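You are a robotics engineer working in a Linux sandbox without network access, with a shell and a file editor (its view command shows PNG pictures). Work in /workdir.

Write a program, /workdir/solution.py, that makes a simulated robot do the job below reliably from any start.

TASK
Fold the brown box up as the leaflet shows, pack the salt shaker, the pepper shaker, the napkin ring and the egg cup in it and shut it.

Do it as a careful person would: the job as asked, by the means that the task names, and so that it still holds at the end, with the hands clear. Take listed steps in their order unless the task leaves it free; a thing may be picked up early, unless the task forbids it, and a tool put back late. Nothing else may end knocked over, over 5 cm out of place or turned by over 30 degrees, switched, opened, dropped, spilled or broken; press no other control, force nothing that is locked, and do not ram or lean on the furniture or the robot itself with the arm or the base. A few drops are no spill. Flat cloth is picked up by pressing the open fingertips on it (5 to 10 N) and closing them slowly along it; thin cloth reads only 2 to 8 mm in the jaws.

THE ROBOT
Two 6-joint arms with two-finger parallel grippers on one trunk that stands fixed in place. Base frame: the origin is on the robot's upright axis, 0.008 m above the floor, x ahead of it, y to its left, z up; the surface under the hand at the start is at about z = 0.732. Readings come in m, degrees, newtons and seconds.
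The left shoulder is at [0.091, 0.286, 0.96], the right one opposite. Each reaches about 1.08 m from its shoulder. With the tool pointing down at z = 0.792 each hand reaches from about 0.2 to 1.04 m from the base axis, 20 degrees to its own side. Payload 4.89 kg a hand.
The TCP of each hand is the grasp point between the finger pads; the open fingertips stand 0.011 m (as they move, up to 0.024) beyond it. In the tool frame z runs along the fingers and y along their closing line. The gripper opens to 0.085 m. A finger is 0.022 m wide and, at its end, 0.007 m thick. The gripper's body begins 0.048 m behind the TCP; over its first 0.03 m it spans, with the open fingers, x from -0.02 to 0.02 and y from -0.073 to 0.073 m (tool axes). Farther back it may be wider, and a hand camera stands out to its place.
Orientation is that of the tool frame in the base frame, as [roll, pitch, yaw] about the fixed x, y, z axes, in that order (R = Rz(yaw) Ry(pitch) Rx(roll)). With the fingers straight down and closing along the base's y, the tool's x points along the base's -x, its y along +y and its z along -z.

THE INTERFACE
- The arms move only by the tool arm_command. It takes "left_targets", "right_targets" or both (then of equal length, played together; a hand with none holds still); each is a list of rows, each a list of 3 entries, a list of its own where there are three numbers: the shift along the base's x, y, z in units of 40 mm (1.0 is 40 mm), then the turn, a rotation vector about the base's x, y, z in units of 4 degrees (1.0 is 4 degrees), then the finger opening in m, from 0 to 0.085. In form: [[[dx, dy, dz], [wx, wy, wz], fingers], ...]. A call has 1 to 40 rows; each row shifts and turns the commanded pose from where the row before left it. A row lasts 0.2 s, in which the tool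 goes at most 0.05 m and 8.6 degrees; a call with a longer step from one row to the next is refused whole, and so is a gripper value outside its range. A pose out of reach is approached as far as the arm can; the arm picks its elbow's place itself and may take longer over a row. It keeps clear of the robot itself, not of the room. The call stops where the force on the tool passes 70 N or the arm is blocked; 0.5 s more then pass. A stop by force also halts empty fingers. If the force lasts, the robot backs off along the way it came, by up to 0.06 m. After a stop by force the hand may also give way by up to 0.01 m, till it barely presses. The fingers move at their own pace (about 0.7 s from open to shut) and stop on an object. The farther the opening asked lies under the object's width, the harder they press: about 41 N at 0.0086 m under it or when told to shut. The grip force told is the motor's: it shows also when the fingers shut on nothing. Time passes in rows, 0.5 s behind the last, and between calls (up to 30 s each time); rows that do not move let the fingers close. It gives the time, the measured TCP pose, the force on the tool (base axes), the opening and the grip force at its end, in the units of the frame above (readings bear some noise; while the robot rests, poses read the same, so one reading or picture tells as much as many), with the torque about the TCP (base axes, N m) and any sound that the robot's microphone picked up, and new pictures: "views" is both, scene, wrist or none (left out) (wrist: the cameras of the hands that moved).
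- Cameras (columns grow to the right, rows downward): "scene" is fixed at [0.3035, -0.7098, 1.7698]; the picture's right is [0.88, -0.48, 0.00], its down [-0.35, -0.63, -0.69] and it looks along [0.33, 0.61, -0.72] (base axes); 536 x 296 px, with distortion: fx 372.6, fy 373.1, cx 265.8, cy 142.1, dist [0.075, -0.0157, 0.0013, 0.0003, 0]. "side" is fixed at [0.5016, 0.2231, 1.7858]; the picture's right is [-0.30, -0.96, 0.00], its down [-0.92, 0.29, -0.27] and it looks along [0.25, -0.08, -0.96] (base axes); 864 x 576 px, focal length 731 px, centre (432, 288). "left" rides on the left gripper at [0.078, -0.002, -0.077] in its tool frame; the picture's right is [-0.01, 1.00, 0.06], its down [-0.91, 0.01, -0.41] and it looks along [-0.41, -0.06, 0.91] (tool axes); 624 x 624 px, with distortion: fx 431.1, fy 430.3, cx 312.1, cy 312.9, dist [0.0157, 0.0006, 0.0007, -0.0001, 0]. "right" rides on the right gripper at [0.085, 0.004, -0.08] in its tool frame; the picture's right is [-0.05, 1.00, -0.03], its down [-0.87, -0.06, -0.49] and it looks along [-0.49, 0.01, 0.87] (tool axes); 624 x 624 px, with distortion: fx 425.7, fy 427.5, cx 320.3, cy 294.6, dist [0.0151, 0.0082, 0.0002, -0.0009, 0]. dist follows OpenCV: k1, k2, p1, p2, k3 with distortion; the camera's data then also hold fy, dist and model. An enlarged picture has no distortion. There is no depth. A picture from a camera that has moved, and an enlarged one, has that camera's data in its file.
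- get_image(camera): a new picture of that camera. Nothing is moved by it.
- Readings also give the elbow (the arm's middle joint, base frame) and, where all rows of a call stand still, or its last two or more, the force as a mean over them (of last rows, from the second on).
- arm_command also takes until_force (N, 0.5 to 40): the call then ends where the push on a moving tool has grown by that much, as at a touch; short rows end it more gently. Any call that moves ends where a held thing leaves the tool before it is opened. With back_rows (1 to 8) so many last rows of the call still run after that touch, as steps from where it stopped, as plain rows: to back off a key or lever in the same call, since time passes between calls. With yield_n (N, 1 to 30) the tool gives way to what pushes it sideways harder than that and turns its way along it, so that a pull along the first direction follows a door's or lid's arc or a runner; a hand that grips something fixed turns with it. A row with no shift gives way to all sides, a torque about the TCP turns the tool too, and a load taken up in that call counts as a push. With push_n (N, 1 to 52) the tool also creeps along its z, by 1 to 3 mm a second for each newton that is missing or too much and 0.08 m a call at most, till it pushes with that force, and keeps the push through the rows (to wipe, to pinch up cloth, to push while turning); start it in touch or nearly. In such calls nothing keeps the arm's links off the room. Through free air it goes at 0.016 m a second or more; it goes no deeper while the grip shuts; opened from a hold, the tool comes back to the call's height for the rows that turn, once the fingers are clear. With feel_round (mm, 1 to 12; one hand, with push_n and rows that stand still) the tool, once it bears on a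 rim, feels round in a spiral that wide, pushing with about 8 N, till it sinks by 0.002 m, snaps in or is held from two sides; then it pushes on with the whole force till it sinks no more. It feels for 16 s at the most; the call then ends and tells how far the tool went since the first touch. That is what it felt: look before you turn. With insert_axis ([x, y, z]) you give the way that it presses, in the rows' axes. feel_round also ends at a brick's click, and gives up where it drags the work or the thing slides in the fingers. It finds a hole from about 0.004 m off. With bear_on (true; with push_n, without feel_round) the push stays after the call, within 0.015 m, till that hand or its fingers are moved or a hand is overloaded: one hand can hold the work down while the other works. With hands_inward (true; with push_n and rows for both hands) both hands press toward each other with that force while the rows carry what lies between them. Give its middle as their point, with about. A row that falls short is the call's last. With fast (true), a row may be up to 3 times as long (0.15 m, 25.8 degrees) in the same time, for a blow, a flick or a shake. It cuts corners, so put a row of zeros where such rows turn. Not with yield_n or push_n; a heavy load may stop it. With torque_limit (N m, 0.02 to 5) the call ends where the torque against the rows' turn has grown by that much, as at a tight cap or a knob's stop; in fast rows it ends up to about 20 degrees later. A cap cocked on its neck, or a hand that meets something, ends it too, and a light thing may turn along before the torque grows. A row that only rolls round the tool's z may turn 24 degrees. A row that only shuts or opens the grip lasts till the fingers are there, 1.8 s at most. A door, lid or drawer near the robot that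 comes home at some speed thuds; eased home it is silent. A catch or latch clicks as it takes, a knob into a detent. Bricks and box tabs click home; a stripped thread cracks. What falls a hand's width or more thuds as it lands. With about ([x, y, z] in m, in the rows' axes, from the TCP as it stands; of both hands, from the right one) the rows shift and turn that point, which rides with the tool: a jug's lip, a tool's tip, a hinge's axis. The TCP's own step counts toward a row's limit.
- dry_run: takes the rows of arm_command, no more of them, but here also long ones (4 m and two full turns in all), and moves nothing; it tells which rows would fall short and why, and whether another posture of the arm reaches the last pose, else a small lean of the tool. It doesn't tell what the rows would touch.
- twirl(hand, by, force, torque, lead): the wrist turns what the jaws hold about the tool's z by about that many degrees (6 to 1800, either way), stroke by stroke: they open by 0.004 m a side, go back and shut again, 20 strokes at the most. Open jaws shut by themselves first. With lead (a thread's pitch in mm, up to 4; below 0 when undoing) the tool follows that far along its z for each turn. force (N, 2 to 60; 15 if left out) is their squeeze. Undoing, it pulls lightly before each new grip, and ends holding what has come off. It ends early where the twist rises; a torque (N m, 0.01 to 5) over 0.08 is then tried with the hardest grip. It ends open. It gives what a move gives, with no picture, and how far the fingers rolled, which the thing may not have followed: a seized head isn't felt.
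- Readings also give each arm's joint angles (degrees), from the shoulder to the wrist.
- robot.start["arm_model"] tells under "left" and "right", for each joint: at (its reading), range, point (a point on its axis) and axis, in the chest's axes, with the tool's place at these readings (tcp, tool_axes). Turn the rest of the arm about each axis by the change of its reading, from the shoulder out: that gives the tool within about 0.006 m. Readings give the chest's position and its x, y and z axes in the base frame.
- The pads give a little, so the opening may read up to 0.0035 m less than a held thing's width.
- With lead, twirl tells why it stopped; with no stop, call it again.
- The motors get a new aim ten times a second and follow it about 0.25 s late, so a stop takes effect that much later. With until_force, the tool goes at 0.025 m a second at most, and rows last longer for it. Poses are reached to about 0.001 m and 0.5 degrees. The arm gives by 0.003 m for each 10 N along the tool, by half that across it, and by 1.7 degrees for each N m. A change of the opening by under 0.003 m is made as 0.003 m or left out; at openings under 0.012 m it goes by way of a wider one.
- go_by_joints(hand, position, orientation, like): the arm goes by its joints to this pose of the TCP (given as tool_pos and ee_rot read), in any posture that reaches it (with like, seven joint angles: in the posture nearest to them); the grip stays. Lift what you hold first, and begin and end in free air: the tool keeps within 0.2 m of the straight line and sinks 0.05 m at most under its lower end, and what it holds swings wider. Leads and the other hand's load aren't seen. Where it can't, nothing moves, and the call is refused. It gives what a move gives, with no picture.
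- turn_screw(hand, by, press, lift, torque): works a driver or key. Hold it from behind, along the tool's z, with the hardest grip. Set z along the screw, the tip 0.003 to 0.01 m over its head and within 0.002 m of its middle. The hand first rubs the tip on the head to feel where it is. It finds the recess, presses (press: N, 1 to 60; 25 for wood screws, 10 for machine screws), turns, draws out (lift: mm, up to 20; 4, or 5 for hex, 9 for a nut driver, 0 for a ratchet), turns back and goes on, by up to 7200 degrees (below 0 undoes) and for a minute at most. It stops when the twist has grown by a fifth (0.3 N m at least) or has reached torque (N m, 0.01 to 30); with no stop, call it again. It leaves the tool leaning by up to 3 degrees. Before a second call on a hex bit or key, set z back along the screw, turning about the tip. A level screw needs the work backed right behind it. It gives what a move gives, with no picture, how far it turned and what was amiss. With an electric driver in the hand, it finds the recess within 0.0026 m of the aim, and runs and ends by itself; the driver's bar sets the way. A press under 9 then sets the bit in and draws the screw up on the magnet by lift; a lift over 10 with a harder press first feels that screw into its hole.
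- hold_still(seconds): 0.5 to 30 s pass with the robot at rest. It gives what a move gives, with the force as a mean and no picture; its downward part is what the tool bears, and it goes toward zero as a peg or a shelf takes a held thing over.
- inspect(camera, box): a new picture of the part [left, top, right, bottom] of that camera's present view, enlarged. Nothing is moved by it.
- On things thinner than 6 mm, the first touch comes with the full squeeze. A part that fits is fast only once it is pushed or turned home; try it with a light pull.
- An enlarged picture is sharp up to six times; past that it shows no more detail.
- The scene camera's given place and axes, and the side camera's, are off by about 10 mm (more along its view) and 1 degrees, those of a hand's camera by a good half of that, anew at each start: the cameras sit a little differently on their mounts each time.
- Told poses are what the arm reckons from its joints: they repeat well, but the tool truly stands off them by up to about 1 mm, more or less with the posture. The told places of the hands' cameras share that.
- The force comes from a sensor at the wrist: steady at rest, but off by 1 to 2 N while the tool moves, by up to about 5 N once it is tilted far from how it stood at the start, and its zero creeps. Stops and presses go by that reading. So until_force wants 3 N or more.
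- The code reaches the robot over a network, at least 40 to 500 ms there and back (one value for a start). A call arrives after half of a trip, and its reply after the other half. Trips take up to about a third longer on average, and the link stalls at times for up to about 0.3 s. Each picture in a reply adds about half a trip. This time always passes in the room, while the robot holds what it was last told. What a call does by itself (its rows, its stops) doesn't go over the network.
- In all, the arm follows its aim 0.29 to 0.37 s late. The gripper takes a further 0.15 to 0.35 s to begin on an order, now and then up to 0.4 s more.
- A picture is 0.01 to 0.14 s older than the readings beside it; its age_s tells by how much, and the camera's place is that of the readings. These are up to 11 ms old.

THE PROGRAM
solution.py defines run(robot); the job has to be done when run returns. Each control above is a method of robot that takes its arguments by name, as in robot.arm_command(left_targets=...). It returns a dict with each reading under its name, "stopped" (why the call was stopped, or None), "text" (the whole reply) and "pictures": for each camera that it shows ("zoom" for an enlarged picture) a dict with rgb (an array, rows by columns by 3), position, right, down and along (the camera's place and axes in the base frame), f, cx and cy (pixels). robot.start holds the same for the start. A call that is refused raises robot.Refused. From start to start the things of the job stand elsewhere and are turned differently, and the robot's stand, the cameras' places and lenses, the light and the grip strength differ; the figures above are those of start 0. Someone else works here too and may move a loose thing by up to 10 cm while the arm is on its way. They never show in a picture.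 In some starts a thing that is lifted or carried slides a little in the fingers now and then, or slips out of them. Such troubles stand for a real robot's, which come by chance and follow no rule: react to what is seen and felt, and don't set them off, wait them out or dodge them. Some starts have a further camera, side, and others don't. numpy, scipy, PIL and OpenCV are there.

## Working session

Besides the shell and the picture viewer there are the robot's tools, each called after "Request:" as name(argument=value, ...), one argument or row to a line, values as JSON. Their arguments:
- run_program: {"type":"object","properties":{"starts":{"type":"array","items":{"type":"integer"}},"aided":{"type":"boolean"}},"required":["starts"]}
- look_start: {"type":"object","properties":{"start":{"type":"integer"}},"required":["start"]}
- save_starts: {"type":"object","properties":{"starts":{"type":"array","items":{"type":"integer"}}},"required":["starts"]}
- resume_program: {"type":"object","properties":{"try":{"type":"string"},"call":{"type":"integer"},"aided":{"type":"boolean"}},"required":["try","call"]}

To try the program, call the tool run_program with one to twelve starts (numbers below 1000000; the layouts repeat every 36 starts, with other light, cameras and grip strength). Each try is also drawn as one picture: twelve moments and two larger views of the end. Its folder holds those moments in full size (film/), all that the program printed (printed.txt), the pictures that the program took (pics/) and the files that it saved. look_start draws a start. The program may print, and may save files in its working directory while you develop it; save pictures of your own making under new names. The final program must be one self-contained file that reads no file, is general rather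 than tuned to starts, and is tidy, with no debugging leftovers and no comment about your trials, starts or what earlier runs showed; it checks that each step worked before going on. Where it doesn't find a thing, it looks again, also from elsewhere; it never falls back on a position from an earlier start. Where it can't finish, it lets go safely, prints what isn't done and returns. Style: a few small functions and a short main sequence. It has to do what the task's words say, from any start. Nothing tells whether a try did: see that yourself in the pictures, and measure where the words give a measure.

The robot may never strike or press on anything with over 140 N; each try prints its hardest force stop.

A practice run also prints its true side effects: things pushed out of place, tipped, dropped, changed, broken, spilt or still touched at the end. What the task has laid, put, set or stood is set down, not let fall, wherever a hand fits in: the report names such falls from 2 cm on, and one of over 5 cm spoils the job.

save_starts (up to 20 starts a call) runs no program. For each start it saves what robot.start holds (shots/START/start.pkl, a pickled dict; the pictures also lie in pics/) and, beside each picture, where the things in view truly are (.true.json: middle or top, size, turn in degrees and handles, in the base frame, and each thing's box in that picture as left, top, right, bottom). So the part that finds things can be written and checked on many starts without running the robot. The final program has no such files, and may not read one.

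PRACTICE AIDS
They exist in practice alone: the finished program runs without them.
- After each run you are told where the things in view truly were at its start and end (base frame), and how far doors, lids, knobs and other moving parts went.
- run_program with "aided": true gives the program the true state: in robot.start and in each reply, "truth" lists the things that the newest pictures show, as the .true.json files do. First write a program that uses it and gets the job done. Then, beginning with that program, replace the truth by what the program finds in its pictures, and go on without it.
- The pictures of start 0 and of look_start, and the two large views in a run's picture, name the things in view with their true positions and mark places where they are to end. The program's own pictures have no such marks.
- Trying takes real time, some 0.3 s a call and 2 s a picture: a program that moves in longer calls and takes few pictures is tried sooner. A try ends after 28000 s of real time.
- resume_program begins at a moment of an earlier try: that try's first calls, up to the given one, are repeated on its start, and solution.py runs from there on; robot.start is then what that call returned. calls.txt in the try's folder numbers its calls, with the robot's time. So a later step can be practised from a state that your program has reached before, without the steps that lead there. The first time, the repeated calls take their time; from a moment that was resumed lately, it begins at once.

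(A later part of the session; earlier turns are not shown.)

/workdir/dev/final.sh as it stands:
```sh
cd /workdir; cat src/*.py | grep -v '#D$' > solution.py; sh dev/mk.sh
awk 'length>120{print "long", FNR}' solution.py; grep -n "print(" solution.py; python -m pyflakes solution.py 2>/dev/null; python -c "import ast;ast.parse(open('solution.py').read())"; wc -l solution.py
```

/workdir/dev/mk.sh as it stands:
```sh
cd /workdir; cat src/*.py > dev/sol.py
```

```bash
cd /workdir && sh dev/final.sh && cp solution.py dev/solution_057.py && diff dev/solution_047.py solution.py | head -120; python -c "print([ (n,n%36) for n in range(50004,50040,3)])"
```

```text
1227:        print(f"Stopped: {trouble}. Not done: {', '.join(title for _, title in STEPS[done:])}.")
1229 solution.py
429a430
>         self.lid_slope = 0.75  # how steeply the open lid may rise behind the tray
985c986
<             np.max([x + 90, abs(y) - 92, z + 0.75 * (x + 80)], 0), lookup(scene.room, points)]
---
>             np.max([x + 90, abs(y) - 92, z + scene.lid_slope * (x + 80)], 0), lookup(scene.room, points)]
1083c1084
<     """Whether the thing is in the tray and, unless that was tried for often, clear of where the wings go."""
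---
>     """Whether the thing is in the tray and, unless that was tried for often, clear of where wings and flap go."""
1085c1086,1089
<     return foot is not None and depth_in_tray(scene.box, foot) > (27 if tries < 5 else 0)
---
>     if foot is None or depth_in_tray(scene.box, foot) < 0:
>         return False
>     x, y, _ = scene.box.into(foot)
>     return tries >= 5 or (-62 < x < 38 and abs(y) < 50)
1088c1092
< def pack(rig, scene):
---
> def pack(rig, scene, packed=()):
1090c1094
<     arm, packed, tries = rig.left, [], Counter()
---
>     arm, tries = rig.left, Counter()
1134,1135c1138,1140
< def bring_lid_over(rig, box):
<     """The left hand sweeps the lid up and over; the right one first backs the box, then takes the lid on."""
---
> def bring_lid_over(rig, box, standing):
>     """The left hand sweeps the lid up and over, or pushes a standing one at its foot; the right hand first
>     backs the box, then takes the lid on."""
1142c1147,1150
<     left.go(back.pose(205, 38, 22, 0), *[sweep_pose(back, angle) for angle in np.linspace(20, 132, 22)], step=20)
---
>     if standing:
>         left.go(back.pose(80, 45, 32, 0), back.pose(2, 62, 32, 0), sweep_pose(back, 132), step=8)
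>     else:
>         left.go(back.pose(205, 38, 22, 0), *[sweep_pose(back, angle) for angle in np.linspace(20, 132, 22)], step=20)
1150,1151c1158,1160
< def tuck_lid_in(rig, box):
<     """The left hand backs the box; the right one tucks the flap in behind the front wall and presses the lid home."""
---
> def tuck_lid_in(rig, box, limit):
>     """The left hand backs the box; the right one tucks the flap in behind the front wall and presses the lid
>     home. Returns whether that took less force than the limit; if not, the lid is let up again."""
1153a1163,1165
>     tuck = [tuck_pose(front, *angles) for angles in
>             ((28, 55), (28, 70), (26, 88), (23, 102), (21, 110), (17, 110), (14, 108), (11, 104))]
>     press = [front.pose(80, 68, 3, 70), front.pose(81, 66, -5, 70), front.pose(81, 63.5, -7, 70)]
1156,1158c1168,1171
<     right.go(*[tuck_pose(front, *angles) for angles in
<                ((28, 55), (28, 70), (26, 88), (23, 102), (21, 110), (17, 110), (14, 108), (11, 104))], step=4)
<     right.go(front.pose(80, 68, 3, 70), front.pose(81, 66, -5, 70), front.pose(81, 63.5, -7, 70), step=3)
---
>     if right.go(*tuck, step=4, until_force=limit) or right.go(*press, step=3, until_force=limit):
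>         left.go(*[box.pose((-240, 0, z), hand(180, 20, 180), 85) for z in (100, 260)])
>         right.go(*[pose for pose in tuck[::-1] if pose.tip[2] > right.aim.tip[2]], front.pose(120, 190, 0, 70), step=8)
>         return False
1162a1176
>     return True
1173,1175c1187,1194
<     for _ in range(3):
<         bring_lid_over(rig, scene.box)
<         tuck_lid_in(rig, scene.box)
---
>     """Shuts the lid, clearing away what has come into its way."""
>     blocked = False
>     for attempt, limit in enumerate((15, 25, 40)):
>         if blocked:
>             scene.lid_slope = 20
>             pack(rig, scene, packed=THINGS)
>         bring_lid_over(rig, scene.box, standing=attempt > 0)
>         blocked = not tuck_lid_in(rig, scene.box, limit)
1177c1196
<         if max(stands_out(view, scene.box) for view in views) < 100:
---
>         if not blocked and max(stands_out(view, scene.box) for view in views) < 100:
[(50004, 0), (50007, 3), (50010, 6), (50013, 9), (50016, 12), (50019, 15), (50022, 18), (50025, 21), (50028, 24), (50031, 27), (50034, 30), (50037, 33)]
```

Request:
run_program(
  starts=[50004,50007,50010,50013,50016,50019,50022,50025,50028,50031,50034,50037],
)

```text
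start 50004: the program ran to its end; ended at 831 s after 404 calls; force stops 0; side effects: none; picture: runs/057_start50004/film.png
truly, at the start (base frame, m): brown box middle [0.678, 0.05, 0.733], turned 131.0 degrees; salt shaker middle [0.945, 0.232, 0.752], turned 50.0 degrees; brown box inside top [0.677, 0.049, 0.735], turned 131.0 degrees; pepper shaker middle [1.005, 0.279, 0.752], turned -73.0 degrees; napkin ring middle [0.899, 0.373, 0.746], turned 93.0 degrees; egg cup middle [0.862, 0.454, 0.751], turned 172.0 degrees; brown box left back ear middle [0.669, -0.113, 0.733], turned to 0.0 degrees (shut 90.0, open 0.0); brown box left lid wing middle [0.577, -0.178, 0.733], turned to 0.0 degrees (shut 90.0, open 0.0); brown box back wall middle [0.592, -0.024, 0.733], turned to -0.0 degrees (shut 90.0, open 0.0); brown box lid middle [0.51, -0.094, 0.733], turned to 0.0 degrees (shut 90.0, open 0.0); brown box left side middle [0.755, -0.04, 0.733], turned to 0.0 degrees (shut 90.0, open 0.0); brown box right front ear middle [0.687, 0.213, 0.733], turned to -0.0 degrees (shut 90.0, open 0.0); brown box lid flap middle [0.431, -0.161, 0.733], turned to 0.0 degrees (shut 90.0, open 0.0); brown box right back ear middle [0.516, 0.067, 0.733], turned to 0.0 degrees (shut 90.0, open 0.0); brown box right lid wing middle [0.437, -0.014, 0.733], turned to 0.0 degrees (shut 90.0, open 0.0); brown box right side middle [0.601, 0.14, 0.733], turned to 0.0 degrees (shut 90.0, open 0.0)
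truly, at the end (base frame, m): brown box middle [0.57, 0.003, 0.733], turned 87.0 degrees; salt shaker middle [0.592, 0.039, 0.755], turned 48.0 degrees; brown box inside top [0.568, 0.003, 0.735], turned 87.0 degrees; pepper shaker middle [0.534, 0.041, 0.755], turned 47.0 degrees; napkin ring middle [0.593, -0.04, 0.749], turned -85.0 degrees; egg cup middle [0.53, -0.028, 0.754], turned -63.0 degrees; brown box left lid wing middle [0.561, -0.082, 0.764], turned to 95.3 degrees (shut 90.0, open 0.0); brown box right lid wing middle [0.57, 0.088, 0.764], turned to 96.1 degrees (shut 90.0, open 0.0); brown box left side middle [0.565, -0.089, 0.76], turned to 89.5 degrees (shut 90.0, open 0.0); brown box right side middle [0.574, 0.094, 0.76], turned to 90.1 degrees (shut 90.0, open 0.0); brown box lid middle [0.563, 0.003, 0.785], turned to 93.4 degrees (shut 90.0, open 0.0); brown box right back ear middle [0.489, 0.069, 0.76], turned to 89.5 degrees (shut 90.0, open 0.0); brown box left back ear middle [0.483, -0.055, 0.76], turned to 89.6 degrees (shut 90.0, open 0.0); brown box left front ear middle [0.65, -0.064, 0.76], turned to 89.6 degrees (shut 90.0, open 0.0); brown box wall top middle [0.653, -0.001, 0.787], turned to 83.0 degrees (shut 90.0, open 0.0); brown box back wall middle [0.482, 0.007, 0.76], turned to 87.7 degrees (shut 90.0, open 0.0)
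truly, parts that move: brown box left back ear turns from 90 (shut) to 0 (open) degrees: 0 at the start, -36.7 to 146.6 on the way, 89.6 at the end; brown box left lid wing turns from 90 (shut) to 0 (open) degrees: 0 at the start, 0 to 160.6 on the way, 95.3 at the end; brown box back wall turns from 90 (shut) to 0 (open) degrees: -0 at the start, -1.7 to 90.5 on the way, 87.7 at the end; brown box lid turns from 90 (shut) to 0 (open) degrees: 0 at the start, -2 to 93.4 on the way, 93.4 at the end; brown box left side turns from 90 (shut) to 0 (open) degrees: 0 at the start, 0 to 148.8 on the way, 89.5 at the end; brown box right front ear turns from 90 (shut) to 0 (open) degrees: -0 at the start, -40.9 to 145 on the way, 89.6 at the end; brown box lid flap turns from 90 (shut) to 0 (open) degrees: 0 at the start, 0 to 101.1 on the way, 86.4 at the end; brown box right back ear turns from 90 (shut) to 0 (open) degrees: 0 at the start, -40.8 to 148.3 on the way, 89.5 at the end

start 50007: the program ran to its end; ended at 935 s after 388 calls; force stops 0; side effects: none; picture: runs/057_start50007/film.png
truly, at the start (base frame, m): brown box middle [0.624, 0.024, 0.748], turned 130.0 degrees; salt shaker middle [0.733, 0.345, 0.765], turned -14.0 degrees; brown box inside top [0.623, 0.023, 0.749], turned 130.0 degrees; pepper shaker middle [0.852, 0.4, 0.765], turned -165.0 degrees; napkin ring middle [0.844, 0.276, 0.761], turned -54.0 degrees; egg cup middle [0.727, 0.28, 0.766], turned 86.0 degrees; brown box back wall middle [0.537, -0.049, 0.748], turned to -0.0 degrees (shut 90.0, open 0.0); brown box left back ear middle [0.614, -0.139, 0.748], turned to 0.0 degrees (shut 90.0, open 0.0); brown box right back ear middle [0.462, 0.042, 0.748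], turned to 0.0 degrees (shut 90.0, open 0.0); brown box lid middle [0.455, -0.118, 0.748], turned to 0.0 degrees (shut 90.0, open 0.0); brown box left side middle [0.7, -0.066, 0.748], turned to 0.0 degrees (shut 90.0, open 0.0); brown box right side middle [0.548, 0.115, 0.748], turned to 0.0 degrees (shut 90.0, open 0.0); brown box left lid wing middle [0.521, -0.203, 0.748], turned to 0.0 degrees (shut 90.0, open 0.0); brown box right lid wing middle [0.383, -0.038, 0.748], turned to 0.0 degrees (shut 90.0, open 0.0); brown box front wall middle [0.711, 0.097, 0.748], turned to -0.0 degrees (shut 90.0, open 0.0); brown box wall top middle [0.734, 0.116, 0.748], turned to -0.0 degrees (shut 90.0, open 0.0)
truly, at the end (base frame, m): brown box middle [0.569, 0.003, 0.748], turned 87.0 degrees; salt shaker middle [0.587, -0.033, 0.768], turned -19.0 degrees; brown box inside top [0.567, 0.003, 0.749], turned 87.0 degrees; pepper shaker middle [0.592, 0.035, 0.768], turned -155.0 degrees; napkin ring middle [0.527, -0.03, 0.764], turned -24.0 degrees; egg cup middle [0.533, 0.04, 0.769], turned 74.0 degrees; brown box left lid wing middle [0.561, -0.082, 0.78], turned to 95.3 degrees (shut 90.0, open 0.0); brown box right lid wing middle [0.569, 0.087, 0.78], turned to 96.6 degrees (shut 90.0, open 0.0); brown box left side middle [0.564, -0.089, 0.775], turned to 89.4 degrees (shut 90.0, open 0.0); brown box right side middle [0.573, 0.094, 0.775], turned to 90.3 degrees (shut 90.0, open 0.0); brown box right back ear middle [0.489, 0.069, 0.774], turned to 89.5 degrees (shut 90.0, open 0.0); brown box lid middle [0.562, 0.003, 0.8], turned to 92.9 degrees (shut 90.0, open 0.0); brown box left back ear middle [0.482, -0.055, 0.775], turned to 89.6 degrees (shut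 90.0, open 0.0); brown box back wall middle [0.481, 0.007, 0.775], turned to 87.7 degrees (shut 90.0, open 0.0); brown box left front ear middle [0.649, -0.064, 0.775], turned to 89.6 degrees (shut 90.0, open 0.0); brown box wall top middle [0.652, -0.002, 0.802], turned to 78.6 degrees (shut 90.0, open 0.0)
truly, parts that move: brown box back wall turns from 90 (shut) to 0 (open) degrees: -0 at the start, -1.1 to 90.5 on the way, 87.7 at the end; brown box left back ear turns from 90 (shut) to 0 (open) degrees: 0 at the start, -41.6 to 145 on the way, 89.6 at the end; brown box right back ear turns from 90 (shut) to 0 (open) degrees: 0 at the start, -42.2 to 146.8 on the way, 89.5 at the end; brown box lid turns from 90 (shut) to 0 (open) degrees: 0 at the start, -1.7 to 92.9 on the way, 92.9 at the end; brown box left side turns from 90 (shut) to 0 (open) degrees: 0 at the start, 0 to 150 on the way, 89.4 at the end; brown box right side turns from 90 (shut) to 0 (open) degrees: 0 at the start, 0 to 150.2 on the way, 90.3 at the end; brown box left lid wing turns from 90 (shut) to 0 (open) degrees: 0 at the start, 0 to 160.2 on the way, 95.3 at the end; brown box right lid wing turns from 90 (shut) to 0 (open) degrees: 0 at the start, 0 to 162.2 on the way, 96.6 at the end

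start 50010: the program ran to its end; ended at 827 s after 398 calls; force stops 0; side effects: none; picture: runs/057_start50010/film.png
truly, at the start (base frame, m): brown box middle [0.791, -0.065, 0.749], turned 171.0 degrees; salt shaker middle [0.906, 0.216, 0.768], turned -48.0 degrees; brown box inside top [0.791, -0.067, 0.751], turned 171.0 degrees; pepper shaker middle [0.695, 0.27, 0.768], turned -36.0 degrees; napkin ring middle [0.847, 0.303, 0.762], turned 51.0 degrees; egg cup middle [0.693, 0.192, 0.768], turned -101.0 degrees; brown box right back ear middle [0.657, -0.158, 0.749], turned to 0.0 degrees (shut 90.0, open 0.0); brown box right lid wing middle [0.65, -0.271, 0.749], turned to 0.0 degrees (shut 90.0, open 0.0); brown box right side middle [0.675, -0.047, 0.749], turned to 0.0 degrees (shut 90.0, open 0.0); brown box back wall middle [0.774, -0.177, 0.749], turned to -0.0 degrees (shut 90.0, open 0.0); brown box lid middle [0.757, -0.284, 0.749], turned to 0.0 degrees (shut 90.0, open 0.0); brown box right front ear middle [0.692, 0.064, 0.749], turned to -0.0 degrees (shut 90.0, open 0.0)
truly, at the end (base frame, m): brown box middle [0.57, -0.033, 0.749], turned 87.0 degrees; salt shaker middle [0.591, -0.069, 0.771], turned -8.0 degrees; brown box inside top [0.569, -0.033, 0.751], turned 87.0 degrees; pepper shaker middle [0.594, -0.001, 0.771], turned -32.0 degrees; napkin ring middle [0.529, -0.066, 0.765], turned 151.0 degrees; egg cup middle [0.531, 0.004, 0.771], turned -102.0 degrees; brown box left lid wing middle [0.562, -0.118, 0.78], turned to 96.0 degrees (shut 90.0, open 0.0); brown box left side middle [0.566, -0.125, 0.776], turned to 89.5 degrees (shut 90.0, open 0.0); brown box right lid wing middle [0.57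, 0.052, 0.78], turned to 95.7 degrees (shut 90.0, open 0.0); brown box right side middle [0.575, 0.058, 0.776], turned to 90.2 degrees (shut 90.0, open 0.0); brown box lid middle [0.563, -0.033, 0.8], turned to 93.5 degrees (shut 90.0, open 0.0); brown box left back ear middle [0.484, -0.092, 0.776], turned to 89.7 degrees (shut 90.0, open 0.0); brown box right back ear middle [0.49, 0.032, 0.776], turned to 89.5 degrees (shut 90.0, open 0.0); brown box wall top middle [0.654, -0.037, 0.803], turned to 78.7 degrees (shut 90.0, open 0.0); brown box left front ear middle [0.651, -0.1, 0.776], turned to 89.6 degrees (shut 90.0, open 0.0); brown box back wall middle [0.483, -0.029, 0.776], turned to 87.7 degrees (shut 90.0, open 0.0)
truly, parts that move: brown box right back ear turns from 90 (shut) to 0 (open) degrees: 0 at the start, -43.4 to 146.7 on the way, 89.5 at the end; brown box right lid wing turns from 90 (shut) to 0 (open) degrees: 0 at the start, 0 to 160.6 on the way, 95.7 at the end; brown box right side turns from 90 (shut) to 0 (open) degrees: 0 at the start, 0 to 150.5 on the way, 90.2 at the end; brown box back wall turns from 90 (shut) to 0 (open) degrees: -0 at the start, -0.7 to 90.5 on the way, 87.7 at the end; brown box lid turns from 90 (shut) to 0 (open) degrees: 0 at the start, -1.8 to 93.5 on the way, 93.5 at the end; brown box right front ear turns from 90 (shut) to 0 (open) degrees: -0 at the start, -43.5 to 143.9 on the way, 89.6 at the end; brown box inner wall turns from 90 (shut) to 0 (open) degrees: -0 at the start, -0 to 122.5 on the way, 100.4 at the end; brown box wall top turns from 90 (shut) to 0 (open) degrees: -0 at the start, -0 to 80.3 on the way, 78.7 at the end

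start 50013: the program ran to its end; ended at 861 s after 386 calls; force stops 0; side effects: none; picture: runs/057_start50013/film.png
truly, at the start (base frame, m): brown box middle [0.61, 0.053, 0.748], turned 149.0 degrees; salt shaker middle [0.474, 0.343, 0.767], turned -99.0 degrees; brown box inside top [0.609, 0.052, 0.75], turned 149.0 degrees; pepper shaker middle [0.706, 0.452, 0.767], turned 112.0 degrees; napkin ring middle [0.592, 0.304, 0.761], turned 31.0 degrees; egg cup middle [0.665, 0.333, 0.768], turned 60.0 degrees; brown box back wall middle [0.551, -0.044, 0.748], turned to -0.0 degrees (shut 90.0, open 0.0); brown box lid middle [0.496, -0.137, 0.748], turned to 0.0 degrees (shut 90.0, open 0.0); brown box left back ear middle [0.653, -0.104, 0.748], turned to 0.0 degrees (shut 90.0, open 0.0); brown box right front ear middle [0.566, 0.21, 0.748], turned to -0.0 degrees (shut 90.0, open 0.0); brown box right back ear middle [0.45, 0.017, 0.748], turned to 0.0 degrees (shut 90.0, open 0.0); brown box left lid wing middle [0.586, -0.195, 0.748], turned to 0.0 degrees (shut 90.0, open 0.0); brown box right lid wing middle [0.402, -0.084, 0.748], turned to 0.0 degrees (shut 90.0, open 0.0); brown box left side middle [0.711, -0.008, 0.748], turned to 0.0 degrees (shut 90.0, open 0.0); brown box right side middle [0.508, 0.114, 0.748], turned to 0.0 degrees (shut 90.0, open 0.0); brown box lid flap middle [0.442, -0.225, 0.748], turned to 0.0 degrees (shut 90.0, open 0.0)
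truly, at the end (base frame, m): brown box middle [0.537, 0.006, 0.748], turned 87.0 degrees; brown box inside top [0.536, 0.006, 0.75], turned 87.0 degrees; napkin ring middle [0.559, 0.043, 0.764], turned -14.0 degrees; egg cup middle [0.493, -0.03, 0.771], turned 91.0 degrees; brown box left lid wing middle [0.529, -0.079, 0.78], turned to 95.9 degrees (shut 90.0, open 0.0); brown box right lid wing middle [0.538, 0.091, 0.78], turned to 95.6 degrees (shut 90.0, open 0.0); brown box left side middle [0.532, -0.086, 0.775], turned to 89.3 degrees (shut 90.0, open 0.0); brown box right side middle [0.542, 0.097, 0.775], turned to 90.2 degrees (shut 90.0, open 0.0); brown box right back ear middle [0.457, 0.072, 0.775], turned to 89.5 degrees (shut 90.0, open 0.0); brown box lid middle [0.53, 0.006, 0.801], turned to 92.6 degrees (shut 90.0, open 0.0); brown box left back ear middle [0.451, -0.052, 0.775], turned to 89.7 degrees (shut 90.0, open 0.0); brown box left front ear middle [0.617, -0.061, 0.775], turned to 89.6 degrees (shut 90.0, open 0.0); brown box back wall middle [0.45, 0.011, 0.775], turned to 87.6 degrees (shut 90.0, open 0.0); brown box wall top middle [0.621, 0.002, 0.802], turned to 79.2 degrees (shut 90.0, open 0.0); brown box right front ear middle [0.624, 0.064, 0.775], turned to 89.6 degrees (shut 90.0, open 0.0); brown box lid flap middle [0.612, 0.002, 0.779], turned to 87.2 degrees (shut 90.0, open 0.0)
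truly, parts that move: brown box back wall turns from 90 (shut) to 0 (open) degrees: -0 at the start, -0.8 to 90.5 on the way, 87.6 at the end; brown box lid turns from 90 (shut) to 0 (open) degrees: 0 at the start, -1.8 to 92.6 on the way, 92.6 at the end; brown box left back ear turns from 90 (shut) to 0 (open) degrees: 0 at the start, -35.9 to 146 on the way, 89.7 at the end; brown box right front ear turns from 90 (shut) to 0 (open) degrees: -0 at the start, -37 to 143.3 on the way, 89.6 at the end; brown box right back ear turns from 90 (shut) to 0 (open) degrees: 0 at the start, -36.9 to 146.2 on the way, 89.5 at the end; brown box left lid wing turns from 90 (shut) to 0 (open) degrees: 0 at the start, 0 to 161.6 on the way, 95.9 at the end; brown box right lid wing turns from 90 (shut) to 0 (open) degrees: 0 at the start, 0 to 160.5 on the way, 95.6 at the end; brown box left side turns from 90 (shut) to 0 (open) degrees: 0 at the start, 0 to 148.6 on the way, 89.3 at the end

start 50016: the program ran to its end; ended at 825 s after 393 calls; force stops 0; side effects: none; picture: runs/057_start50016/film.png
truly, at the start (base frame, m): brown box middle [0.643, 0.268, 0.734], turned 82.0 degrees; salt shaker middle [0.886, 0.399, 0.752], turned 173.0 degrees; brown box inside top [0.642, 0.269, 0.735], turned 82.0 degrees; pepper shaker middle [0.48, 0.486, 0.752], turned 95.0 degrees; napkin ring middle [0.747, 0.481, 0.747], turned 11.0 degrees; egg cup middle [0.657, 0.507, 0.752], turned -58.0 degrees; brown box left side middle [0.627, 0.151, 0.734], turned to 0.0 degrees (shut 90.0, open 0.0); brown box left back ear middle [0.516, 0.167, 0.734], turned to 0.0 degrees (shut 90.0, open 0.0); brown box left front ear middle [0.739, 0.136,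 0.734], turned to -0.0 degrees (shut 90.0, open 0.0); brown box right lid wing middle [0.436, 0.406, 0.734], turned to 0.0 degrees (shut 90.0, open 0.0); brown box left lid wing middle [0.406, 0.193, 0.734], turned to 0.0 degrees (shut 90.0, open 0.0); brown box right back ear middle [0.548, 0.401, 0.734], turned to 0.0 degrees (shut 90.0, open 0.0); brown box back wall middle [0.531, 0.284, 0.734], turned to -0.0 degrees (shut 90.0, open 0.0); brown box lid middle [0.424, 0.299, 0.734], turned to 0.0 degrees (shut 90.0, open 0.0); brown box lid flap middle [0.322, 0.313, 0.734], turned to -0.0 degrees (shut 90.0, open 0.0); brown box front wall middle [0.756, 0.253, 0.734], turned to -0.0 degrees (shut 90.0, open 0.0)
truly, at the end (base frame, m): brown box middle [0.561, 0.005, 0.734], turned 87.0 degrees; salt shaker middle [0.581, -0.029, 0.755], turned 153.0 degrees; pepper shaker middle [0.584, 0.037, 0.755], turned 135.0 degrees; napkin ring middle [0.518, -0.027, 0.75], turned 37.0 degrees; egg cup middle [0.524, 0.042, 0.755], turned -34.0 degrees; brown box left lid wing middle [0.553, -0.079, 0.766], turned to 95.1 degrees (shut 90.0, open 0.0); brown box right lid wing middle [0.563, 0.09, 0.766], turned to 95.5 degrees (shut 90.0, open 0.0); brown box left side middle [0.556, -0.086, 0.76], turned to 89.3 degrees (shut 90.0, open 0.0); brown box right side middle [0.567, 0.097, 0.76], turned to 90.3 degrees (shut 90.0, open 0.0); brown box lid middle [0.554, 0.006, 0.786], turned to 92.6 degrees (shut 90.0, open 0.0); brown box right back ear middle [0.482, 0.072, 0.76], turned to 89.5 degrees (shut 90.0, open 0.0); brown box left back ear middle [0.474, -0.052, 0.761], turned to 89.7 degrees (shut 90.0, open 0.0); brown box wall top middle [0.645, 0.0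, 0.788], turned to 78.8 degrees (shut 90.0, open 0.0); brown box left front ear middle [0.641, -0.062, 0.761], turned to 89.6 degrees (shut 90.0, open 0.0); brown box back wall middle [0.474, 0.011, 0.76], turned to 87.6 degrees (shut 90.0, open 0.0); brown box right front ear middle [0.648, 0.062, 0.76], turned to 89.6 degrees (shut 90.0, open 0.0)
truly, parts that move: brown box left side turns from 90 (shut) to 0 (open) degrees: 0 at the start, 0 to 150 on the way, 89.3 at the end; brown box left back ear turns from 90 (shut) to 0 (open) degrees: 0 at the start, -41.6 to 147 on the way, 89.7 at the end; brown box left front ear turns from 90 (shut) to 0 (open) degrees: -0 at the start, -41.7 to 144.1 on the way, 89.6 at the end; brown box right lid wing turns from 90 (shut) to 0 (open) degrees: 0 at the start, 0 to 160.5 on the way, 95.5 at the end; brown box left lid wing turns from 90 (shut) to 0 (open) degrees: 0 at the start, 0 to 160 on the way, 95.1 at the end; brown box right back ear turns from 90 (shut) to 0 (open) degrees: 0 at the start, -34.3 to 145.5 on the way, 89.5 at the end; brown box back wall turns from 90 (shut) to 0 (open) degrees: -0 at the start, -1 to 90.5 on the way, 87.6 at the end; brown box lid turns from 90 (shut) to 0 (open) degrees: 0 at the start, -1.8 to 92.6 on the way, 92.6 at the end

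start 50019: the program ran to its end; ended at 850 s after 388 calls; force stops 0; side effects: none; picture: runs/057_start50019/film.png
truly, at the start (base frame, m): brown box middle [0.63, 0.132, 0.739], turned 138.0 degrees; salt shaker middle [0.572, 0.329, 0.757], turned 169.0 degrees; brown box inside top [0.628, 0.131, 0.741], turned 138.0 degrees; pepper shaker middle [0.564, 0.424, 0.757], turned 114.0 degrees; napkin ring middle [0.671, 0.454, 0.752], turned 76.0 degrees; egg cup middle [0.792, 0.341, 0.756], turned 43.0 degrees; brown box right lid wing middle [0.4, 0.036, 0.739], turned to 0.0 degrees (shut 90.0, open 0.0); brown box right back ear middle [0.467, 0.127, 0.739], turned to 0.0 degrees (shut 90.0, open 0.0); brown box back wall middle [0.554, 0.048, 0.739], turned to -0.0 degrees (shut 90.0, open 0.0); brown box lid middle [0.482, -0.033, 0.739], turned to 0.0 degrees (shut 90.0, open 0.0); brown box lid flap middle [0.413, -0.11, 0.739], turned to 0.0 degrees (shut 90.0, open 0.0); brown box right side middle [0.541, 0.211, 0.739], turned to 0.0 degrees (shut 90.0, open 0.0); brown box left lid wing middle [0.56, -0.107, 0.739], turned to 0.0 degrees (shut 90.0, open 0.0); brown box right front ear middle [0.617, 0.295, 0.739], turned to -0.0 degrees (shut 90.0, open 0.0); brown box left back ear middle [0.643, -0.03, 0.739], turned to 0.0 degrees (shut 90.0, open 0.0); brown box left side middle [0.718, 0.053, 0.739], turned to 0.0 degrees (shut 90.0, open 0.0)
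truly, at the end (base frame, m): brown box middle [0.567, 0.006, 0.739], turned 87.0 degrees; salt shaker middle [0.585, -0.031, 0.76], turned -151.0 degrees; brown box inside top [0.565, 0.006, 0.741], turned 87.0 degrees; pepper shaker middle [0.591, 0.038, 0.76], turned 129.0 degrees; napkin ring middle [0.53, 0.044, 0.755], turned 109.0 degrees; egg cup middle [0.525, -0.027, 0.759], turned 41.0 degrees; brown box left lid wing middle [0.558, -0.079, 0.772], turned to 94.3 degrees (shut 90.0, open 0.0); brown box right lid wing middle [0.568, 0.091, 0.772], turned to 95.6 degrees (shut 90.0, open 0.0); brown box left side middle [0.561, -0.086, 0.766], turned to 89.3 degrees (shut 90.0, open 0.0); brown box right side middle [0.572, 0.097, 0.766], turned to 90.0 degrees (shut 90.0, open 0.0); brown box right back ear middle [0.487, 0.073, 0.766], turned to 89.5 degrees (shut 90.0, open 0.0); brown box lid middle [0.56, 0.006, 0.792], turned to 92.5 degrees (shut 90.0, open 0.0); brown box left back ear middle [0.48, -0.052, 0.766], turned to 89.7 degrees (shut 90.0, open 0.0); brown box back wall middle [0.479, 0.011, 0.766], turned to 87.6 degrees (shut 90.0, open 0.0); brown box left front ear middle [0.646, -0.062, 0.766], turned to 89.6 degrees (shut 90.0, open 0.0); brown box wall top middle [0.65, 0.001, 0.793], turned to 78.7 degrees (shut 90.0, open 0.0)
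truly, parts that move: brown box right lid wing turns from 90 (shut) to 0 (open) degrees: 0 at the start, 0 to 160.5 on the way, 95.6 at the end; brown box right back ear turns from 90 (shut) to 0 (open) degrees: 0 at the start, -42.7 to 147.8 on the way, 89.5 at the end; brown box back wall turns from 90 (shut) to 0 (open) degrees: -0 at the start, -0.7 to 90.5 on the way, 87.6 at the end; brown box lid turns from 90 (shut) to 0 (open) degrees: 0 at the start, -2.1 to 92.5 on the way, 92.5 at the end; brown box lid flap turns from 90 (shut) to 0 (open) degrees: 0 at the start, 0 to 101.7 on the way, 87.3 at the end; brown box right side turns from 90 (shut) to 0 (open) degrees: 0 at the start, 0 to 150.3 on the way, 90 at the end; brown box left lid wing turns from 90 (shut) to 0 (open) degrees: 0 at the start, 0 to 158.5 on the way, 94.3 at the end; brown box right front ear turns from 90 (shut) to 0 (open) degrees: -0 at the start, -42.7 to 143.5 on the way, 89.6 at the end

start 50022: the program ran to its end; ended at 899 s after 385 calls; force stops 0; side effects: none; picture: runs/057_start50022/film.png
truly, at the start (base frame, m): brown box middle [0.741, -0.06, 0.742], turned 130.0 degrees; salt shaker middle [0.882, 0.211, 0.76], turned 167.0 degrees; brown box inside top [0.74, -0.061, 0.744], turned 130.0 degrees; pepper shaker middle [1.031, 0.194, 0.76], turned 56.0 degrees; napkin ring middle [0.958, 0.106, 0.756], turned 100.0 degrees; egg cup middle [0.741, 0.25, 0.762], turned -104.0 degrees; brown box lid middle [0.571, -0.202, 0.742], turned to 0.0 degrees (shut 90.0, open 0.0); brown box back wall middle [0.654, -0.132, 0.742], turned to -0.0 degrees (shut 90.0, open 0.0); brown box left lid wing middle [0.638, -0.286, 0.742], turned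 to 0.0 degrees (shut 90.0, open 0.0); brown box right lid wing middle [0.5, -0.121, 0.742], turned to 0.0 degrees (shut 90.0, open 0.0); brown box left back ear middle [0.73, -0.223, 0.742], turned to 0.0 degrees (shut 90.0, open 0.0); brown box right back ear middle [0.579, -0.041, 0.742], turned to 0.0 degrees (shut 90.0, open 0.0); brown box lid flap middle [0.492, -0.268, 0.742], turned to 0.0 degrees (shut 90.0, open 0.0); brown box left side middle [0.817, -0.151, 0.742], turned to 0.0 degrees (shut 90.0, open 0.0); brown box right side middle [0.666, 0.031, 0.742], turned to 0.0 degrees (shut 90.0, open 0.0); brown box front wall middle [0.828, 0.013, 0.742], turned to -0.0 degrees (shut 90.0, open 0.0)
truly, at the end (base frame, m): brown box middle [0.567, -0.03, 0.742], turned 87.0 degrees; salt shaker middle [0.586, -0.066, 0.763], turned -152.0 degrees; brown box inside top [0.565, -0.03, 0.744], turned 87.0 degrees; pepper shaker middle [0.6, 0.013, 0.763], turned 75.0 degrees; napkin ring middle [0.528, 0.01, 0.759], turned -76.0 degrees; egg cup middle [0.526, -0.064, 0.765], turned -102.0 degrees; brown box left lid wing middle [0.558, -0.115, 0.774], turned to 95.9 degrees (shut 90.0, open 0.0); brown box right lid wing middle [0.567, 0.055, 0.774], turned to 96.1 degrees (shut 90.0, open 0.0); brown box left side middle [0.562, -0.122, 0.769], turned to 89.4 degrees (shut 90.0, open 0.0); brown box right side middle [0.572, 0.061, 0.769], turned to 90.1 degrees (shut 90.0, open 0.0); brown box lid middle [0.56, -0.03, 0.794], turned to 93.0 degrees (shut 90.0, open 0.0); brown box right back ear middle [0.487, 0.036, 0.769], turned to 89.5 degrees (shut 90.0, open 0.0); brown box left back ear middle [0.48, -0.088, 0.769], turned to 89.7 degrees (shut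 90.0, open 0.0); brown box left front ear middle [0.647, -0.097, 0.769], turned to 89.6 degrees (shut 90.0, open 0.0); brown box wall top middle [0.65, -0.035, 0.796], turned to 78.8 degrees (shut 90.0, open 0.0); brown box back wall middle [0.479, -0.026, 0.769], turned to 87.7 degrees (shut 90.0, open 0.0)
truly, parts that move: brown box lid turns from 90 (shut) to 0 (open) degrees: 0 at the start, -1.7 to 93 on the way, 93 at the end; brown box back wall turns from 90 (shut) to 0 (open) degrees: -0 at the start, -1 to 90.5 on the way, 87.7 at the end; brown box left lid wing turns from 90 (shut) to 0 (open) degrees: 0 at the start, 0 to 161.1 on the way, 95.9 at the end; brown box right lid wing turns from 90 (shut) to 0 (open) degrees: 0 at the start, 0 to 161 on the way, 96.1 at the end; brown box left back ear turns from 90 (shut) to 0 (open) degrees: 0 at the start, -38.4 to 145.9 on the way, 89.7 at the end; brown box right back ear turns from 90 (shut) to 0 (open) degrees: 0 at the start, -32.6 to 147.3 on the way, 89.5 at the end; brown box lid flap turns from 90 (shut) to 0 (open) degrees: 0 at the start, 0 to 102.2 on the way, 86.8 at the end; brown box left side turns from 90 (shut) to 0 (open) degrees: 0 at the start, 0 to 149.2 on the way, 89.4 at the end

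start 50025: the program ran to its end; ended at 869 s after 419 calls; force stops 0; side effects: none; picture: runs/057_start50025/film.png
truly, at the start (base frame, m): brown box middle [0.599, 0.188, 0.734], turned -128.0 degrees; salt shaker middle [0.623, 0.464, 0.754], turned 22.0 degrees; brown box inside top [0.6, 0.187, 0.736], turned -128.0 degrees; pepper shaker middle [0.912, 0.434, 0.754], turned -87.0 degrees; napkin ring middle [0.761, 0.539, 0.747], turned 179.0 degrees; egg cup middle [0.769, 0.467, 0.752], turned 148.0 degrees; brown box right back ear middle [0.614, 0.026, 0.734], turned to 0.0 degrees (shut 90.0, open 0.0); brown box right side middle [0.526, 0.095, 0.734], turned to 0.0 degrees (shut 90.0, open 0.0); brown box right lid wing middle [0.709, -0.036, 0.734], turned to 0.0 degrees (shut 90.0, open 0.0); brown box back wall middle [0.688, 0.118, 0.734], turned to -0.0 degrees (shut 90.0, open 0.0); brown box right front ear middle [0.438, 0.165, 0.734], turned to -0.0 degrees (shut 90.0, open 0.0); brown box inner wall middle [0.464, 0.295, 0.734], turned to -0.0 degrees (shut 90.0, open 0.0); brown box lid middle [0.773, 0.051, 0.734], turned to 0.0 degrees (shut 90.0, open 0.0); brown box wall top middle [0.487, 0.277, 0.734], turned to -0.0 degrees (shut 90.0, open 0.0); brown box front wall middle [0.51, 0.258, 0.734], turned to -0.0 degrees (shut 90.0, open 0.0); brown box left front ear middle [0.584, 0.35, 0.734], turned to -0.0 degrees (shut 90.0, open 0.0)
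truly, at the end (base frame, m): brown box middle [0.566, -0.002, 0.734], turned 86.0 degrees; salt shaker middle [0.584, -0.037, 0.757], turned 26.0 degrees; brown box inside top [0.564, -0.002, 0.736], turned 86.0 degrees; pepper shaker middle [0.588, 0.032, 0.757], turned -57.0 degrees; napkin ring middle [0.527, 0.034, 0.75], turned -156.0 degrees; egg cup middle [0.523, -0.034, 0.755], turned 148.0 degrees; brown box left lid wing middle [0.556, -0.087, 0.765], turned to 95.8 degrees (shut 90.0, open 0.0); brown box right lid wing middle [0.568, 0.082, 0.765], turned to 95.8 degrees (shut 90.0, open 0.0); brown box left side middle [0.56, -0.094, 0.761], turned to 89.4 degrees (shut 90.0, open 0.0); brown box right side middle [0.572, 0.089, 0.761], turned to 90.3 degrees (shut 90.0, open 0.0); brown box lid middle [0.559, -0.002, 0.786], turned to 93.1 degrees (shut 90.0, open 0.0); brown box right back ear middle [0.487, 0.065, 0.761], turned to 89.5 degrees (shut 90.0, open 0.0); brown box left back ear middle [0.479, -0.059, 0.761], turned to 89.6 degrees (shut 90.0, open 0.0); brown box left front ear middle [0.645, -0.07, 0.761], turned to 89.6 degrees (shut 90.0, open 0.0); brown box wall top middle [0.649, -0.008, 0.788], turned to 78.6 degrees (shut 90.0, open 0.0); brown box back wall middle [0.479, 0.003, 0.761], turned to 87.7 degrees (shut 90.0, open 0.0)
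truly, parts that move: brown box right back ear turns from 90 (shut) to 0 (open) degrees: 0 at the start, -50.3 to 147.3 on the way, 89.5 at the end; brown box right side turns from 90 (shut) to 0 (open) degrees: 0 at the start, 0 to 152.3 on the way, 90.3 at the end; brown box right lid wing turns from 90 (shut) to 0 (open) degrees: 0 at the start, 0 to 160.9 on the way, 95.8 at the end; brown box back wall turns from 90 (shut) to 0 (open) degrees: -0 at the start, -1 to 90.5 on the way, 87.7 at the end; brown box right front ear turns from 90 (shut) to 0 (open) degrees: -0 at the start, -50.3 to 144 on the way, 89.6 at the end; brown box inner wall turns from 90 (shut) to 0 (open) degrees: -0 at the start, -0 to 124.6 on the way, 100.5 at the end; brown box lid turns from 90 (shut) to 0 (open) degrees: 0 at the start, -1.2 to 93.1 on the way, 93.1 at the end; brown box wall top turns from 90 (shut) to 0 (open) degrees: -0 at the start, -0 to 80.3 on the way, 78.6 at the end

start 50028: the program ran to its end; ended at 915 s after 415 calls; force stops 0; side effects: none; picture: runs/057_start50028/film.png
truly, at the start (base frame, m): brown box middle [0.683, 0.053, 0.739], turned 128.0 degrees; salt shaker middle [0.946, 0.293, 0.757], turned -71.0 degrees; brown box inside top [0.682, 0.052, 0.741], turned 128.0 degrees; pepper shaker middle [0.71, 0.431, 0.757], turned 94.0 degrees; napkin ring middle [0.863, 0.3, 0.753], turned 5.0 degrees; egg cup middle [0.911, 0.167, 0.756], turned 109.0 degrees; brown box back wall middle [0.594, -0.017, 0.739], turned to -0.0 degrees (shut 90.0, open 0.0); brown box lid middle [0.51, -0.084, 0.739], turned to 0.0 degrees (shut 90.0, open 0.0); brown box right back ear middle [0.522, 0.076, 0.739], turned to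 0.0 degrees (shut 90.0, open 0.0); brown box right lid wing middle [0.44, -0.002, 0.739], turned to 0.0 degrees (shut 90.0, open 0.0); brown box left back ear middle [0.668, -0.109, 0.739], turned to 0.0 degrees (shut 90.0, open 0.0); brown box left lid wing middle [0.574, -0.17, 0.739], turned to 0.0 degrees (shut 90.0, open 0.0); brown box lid flap middle [0.429, -0.148, 0.739], turned to 0.0 degrees (shut 90.0, open 0.0); brown box right side middle [0.61, 0.146, 0.739], turned to 0.0 degrees (shut 90.0, open 0.0); brown box left side middle [0.757, -0.039, 0.739], turned to 0.0 degrees (shut 90.0, open 0.0); brown box front wall middle [0.772, 0.124, 0.739], turned to -0.0 degrees (shut 90.0, open 0.0)
truly, at the end (base frame, m): brown box middle [0.568, 0.004, 0.739], turned 87.0 degrees; salt shaker middle [0.585, -0.033, 0.76], turned -71.0 degrees; brown box inside top [0.566, 0.005, 0.741], turned 87.0 degrees; pepper shaker middle [0.591, 0.037, 0.76], turned 69.0 degrees; napkin ring middle [0.521, -0.031, 0.756], turned 31.0 degrees; egg cup middle [0.529, 0.04, 0.759], turned 108.0 degrees; brown box left lid wing middle [0.559, -0.08, 0.771], turned to 95.3 degrees (shut 90.0, open 0.0); brown box right lid wing middle [0.569, 0.089, 0.771], turned to 96.4 degrees (shut 90.0, open 0.0); brown box left side middle [0.563, -0.087, 0.766], turned to 89.3 degrees (shut 90.0, open 0.0); brown box right side middle [0.573, 0.096, 0.766], turned to 89.8 degrees (shut 90.0, open 0.0); brown box right back ear middle [0.488, 0.071, 0.766], turned to 89.5 degrees (shut 90.0, open 0.0); brown box lid middle [0.561, 0.005, 0.792], turned to 92.5 degrees (shut 90.0, open 0.0); brown box left back ear middle [0.481, -0.053, 0.766], turned to 89.7 degrees (shut 90.0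, open 0.0); brown box back wall middle [0.48, 0.009, 0.766], turned to 87.6 degrees (shut 90.0, open 0.0); brown box left front ear middle [0.648, -0.062, 0.766], turned to 89.6 degrees (shut 90.0, open 0.0); brown box wall top middle [0.651, 0.0, 0.793], turned to 78.7 degrees (shut 90.0, open 0.0)
truly, parts that move: brown box back wall turns from 90 (shut) to 0 (open) degrees: -0 at the start, -1.2 to 90.5 on the way, 87.6 at the end; brown box lid turns from 90 (shut) to 0 (open) degrees: 0 at the start, -1.7 to 92.5 on the way, 92.5 at the end; brown box right back ear turns from 90 (shut) to 0 (open) degrees: 0 at the start, -33.2 to 144.3 on the way, 89.5 at the end; brown box right lid wing turns from 90 (shut) to 0 (open) degrees: 0 at the start, 0 to 162.1 on the way, 96.4 at the end; brown box left back ear turns from 90 (shut) to 0 (open) degrees: 0 at the start, -27.9 to 146.6 on the way, 89.7 at the end; brown box left lid wing turns from 90 (shut) to 0 (open) degrees: 0 at the start, 0 to 160.8 on the way, 95.3 at the end; brown box lid flap turns from 90 (shut) to 0 (open) degrees: 0 at the start, 0 to 100 on the way, 87.2 at the end; brown box right side turns from 90 (shut) to 0 (open) degrees: 0 at the start, 0 to 148 on the way, 89.8 at the end

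start 50031: the program ran to its end; ended at 883 s after 422 calls; force stops 0; side effects: none; picture: runs/057_start50031/film.png
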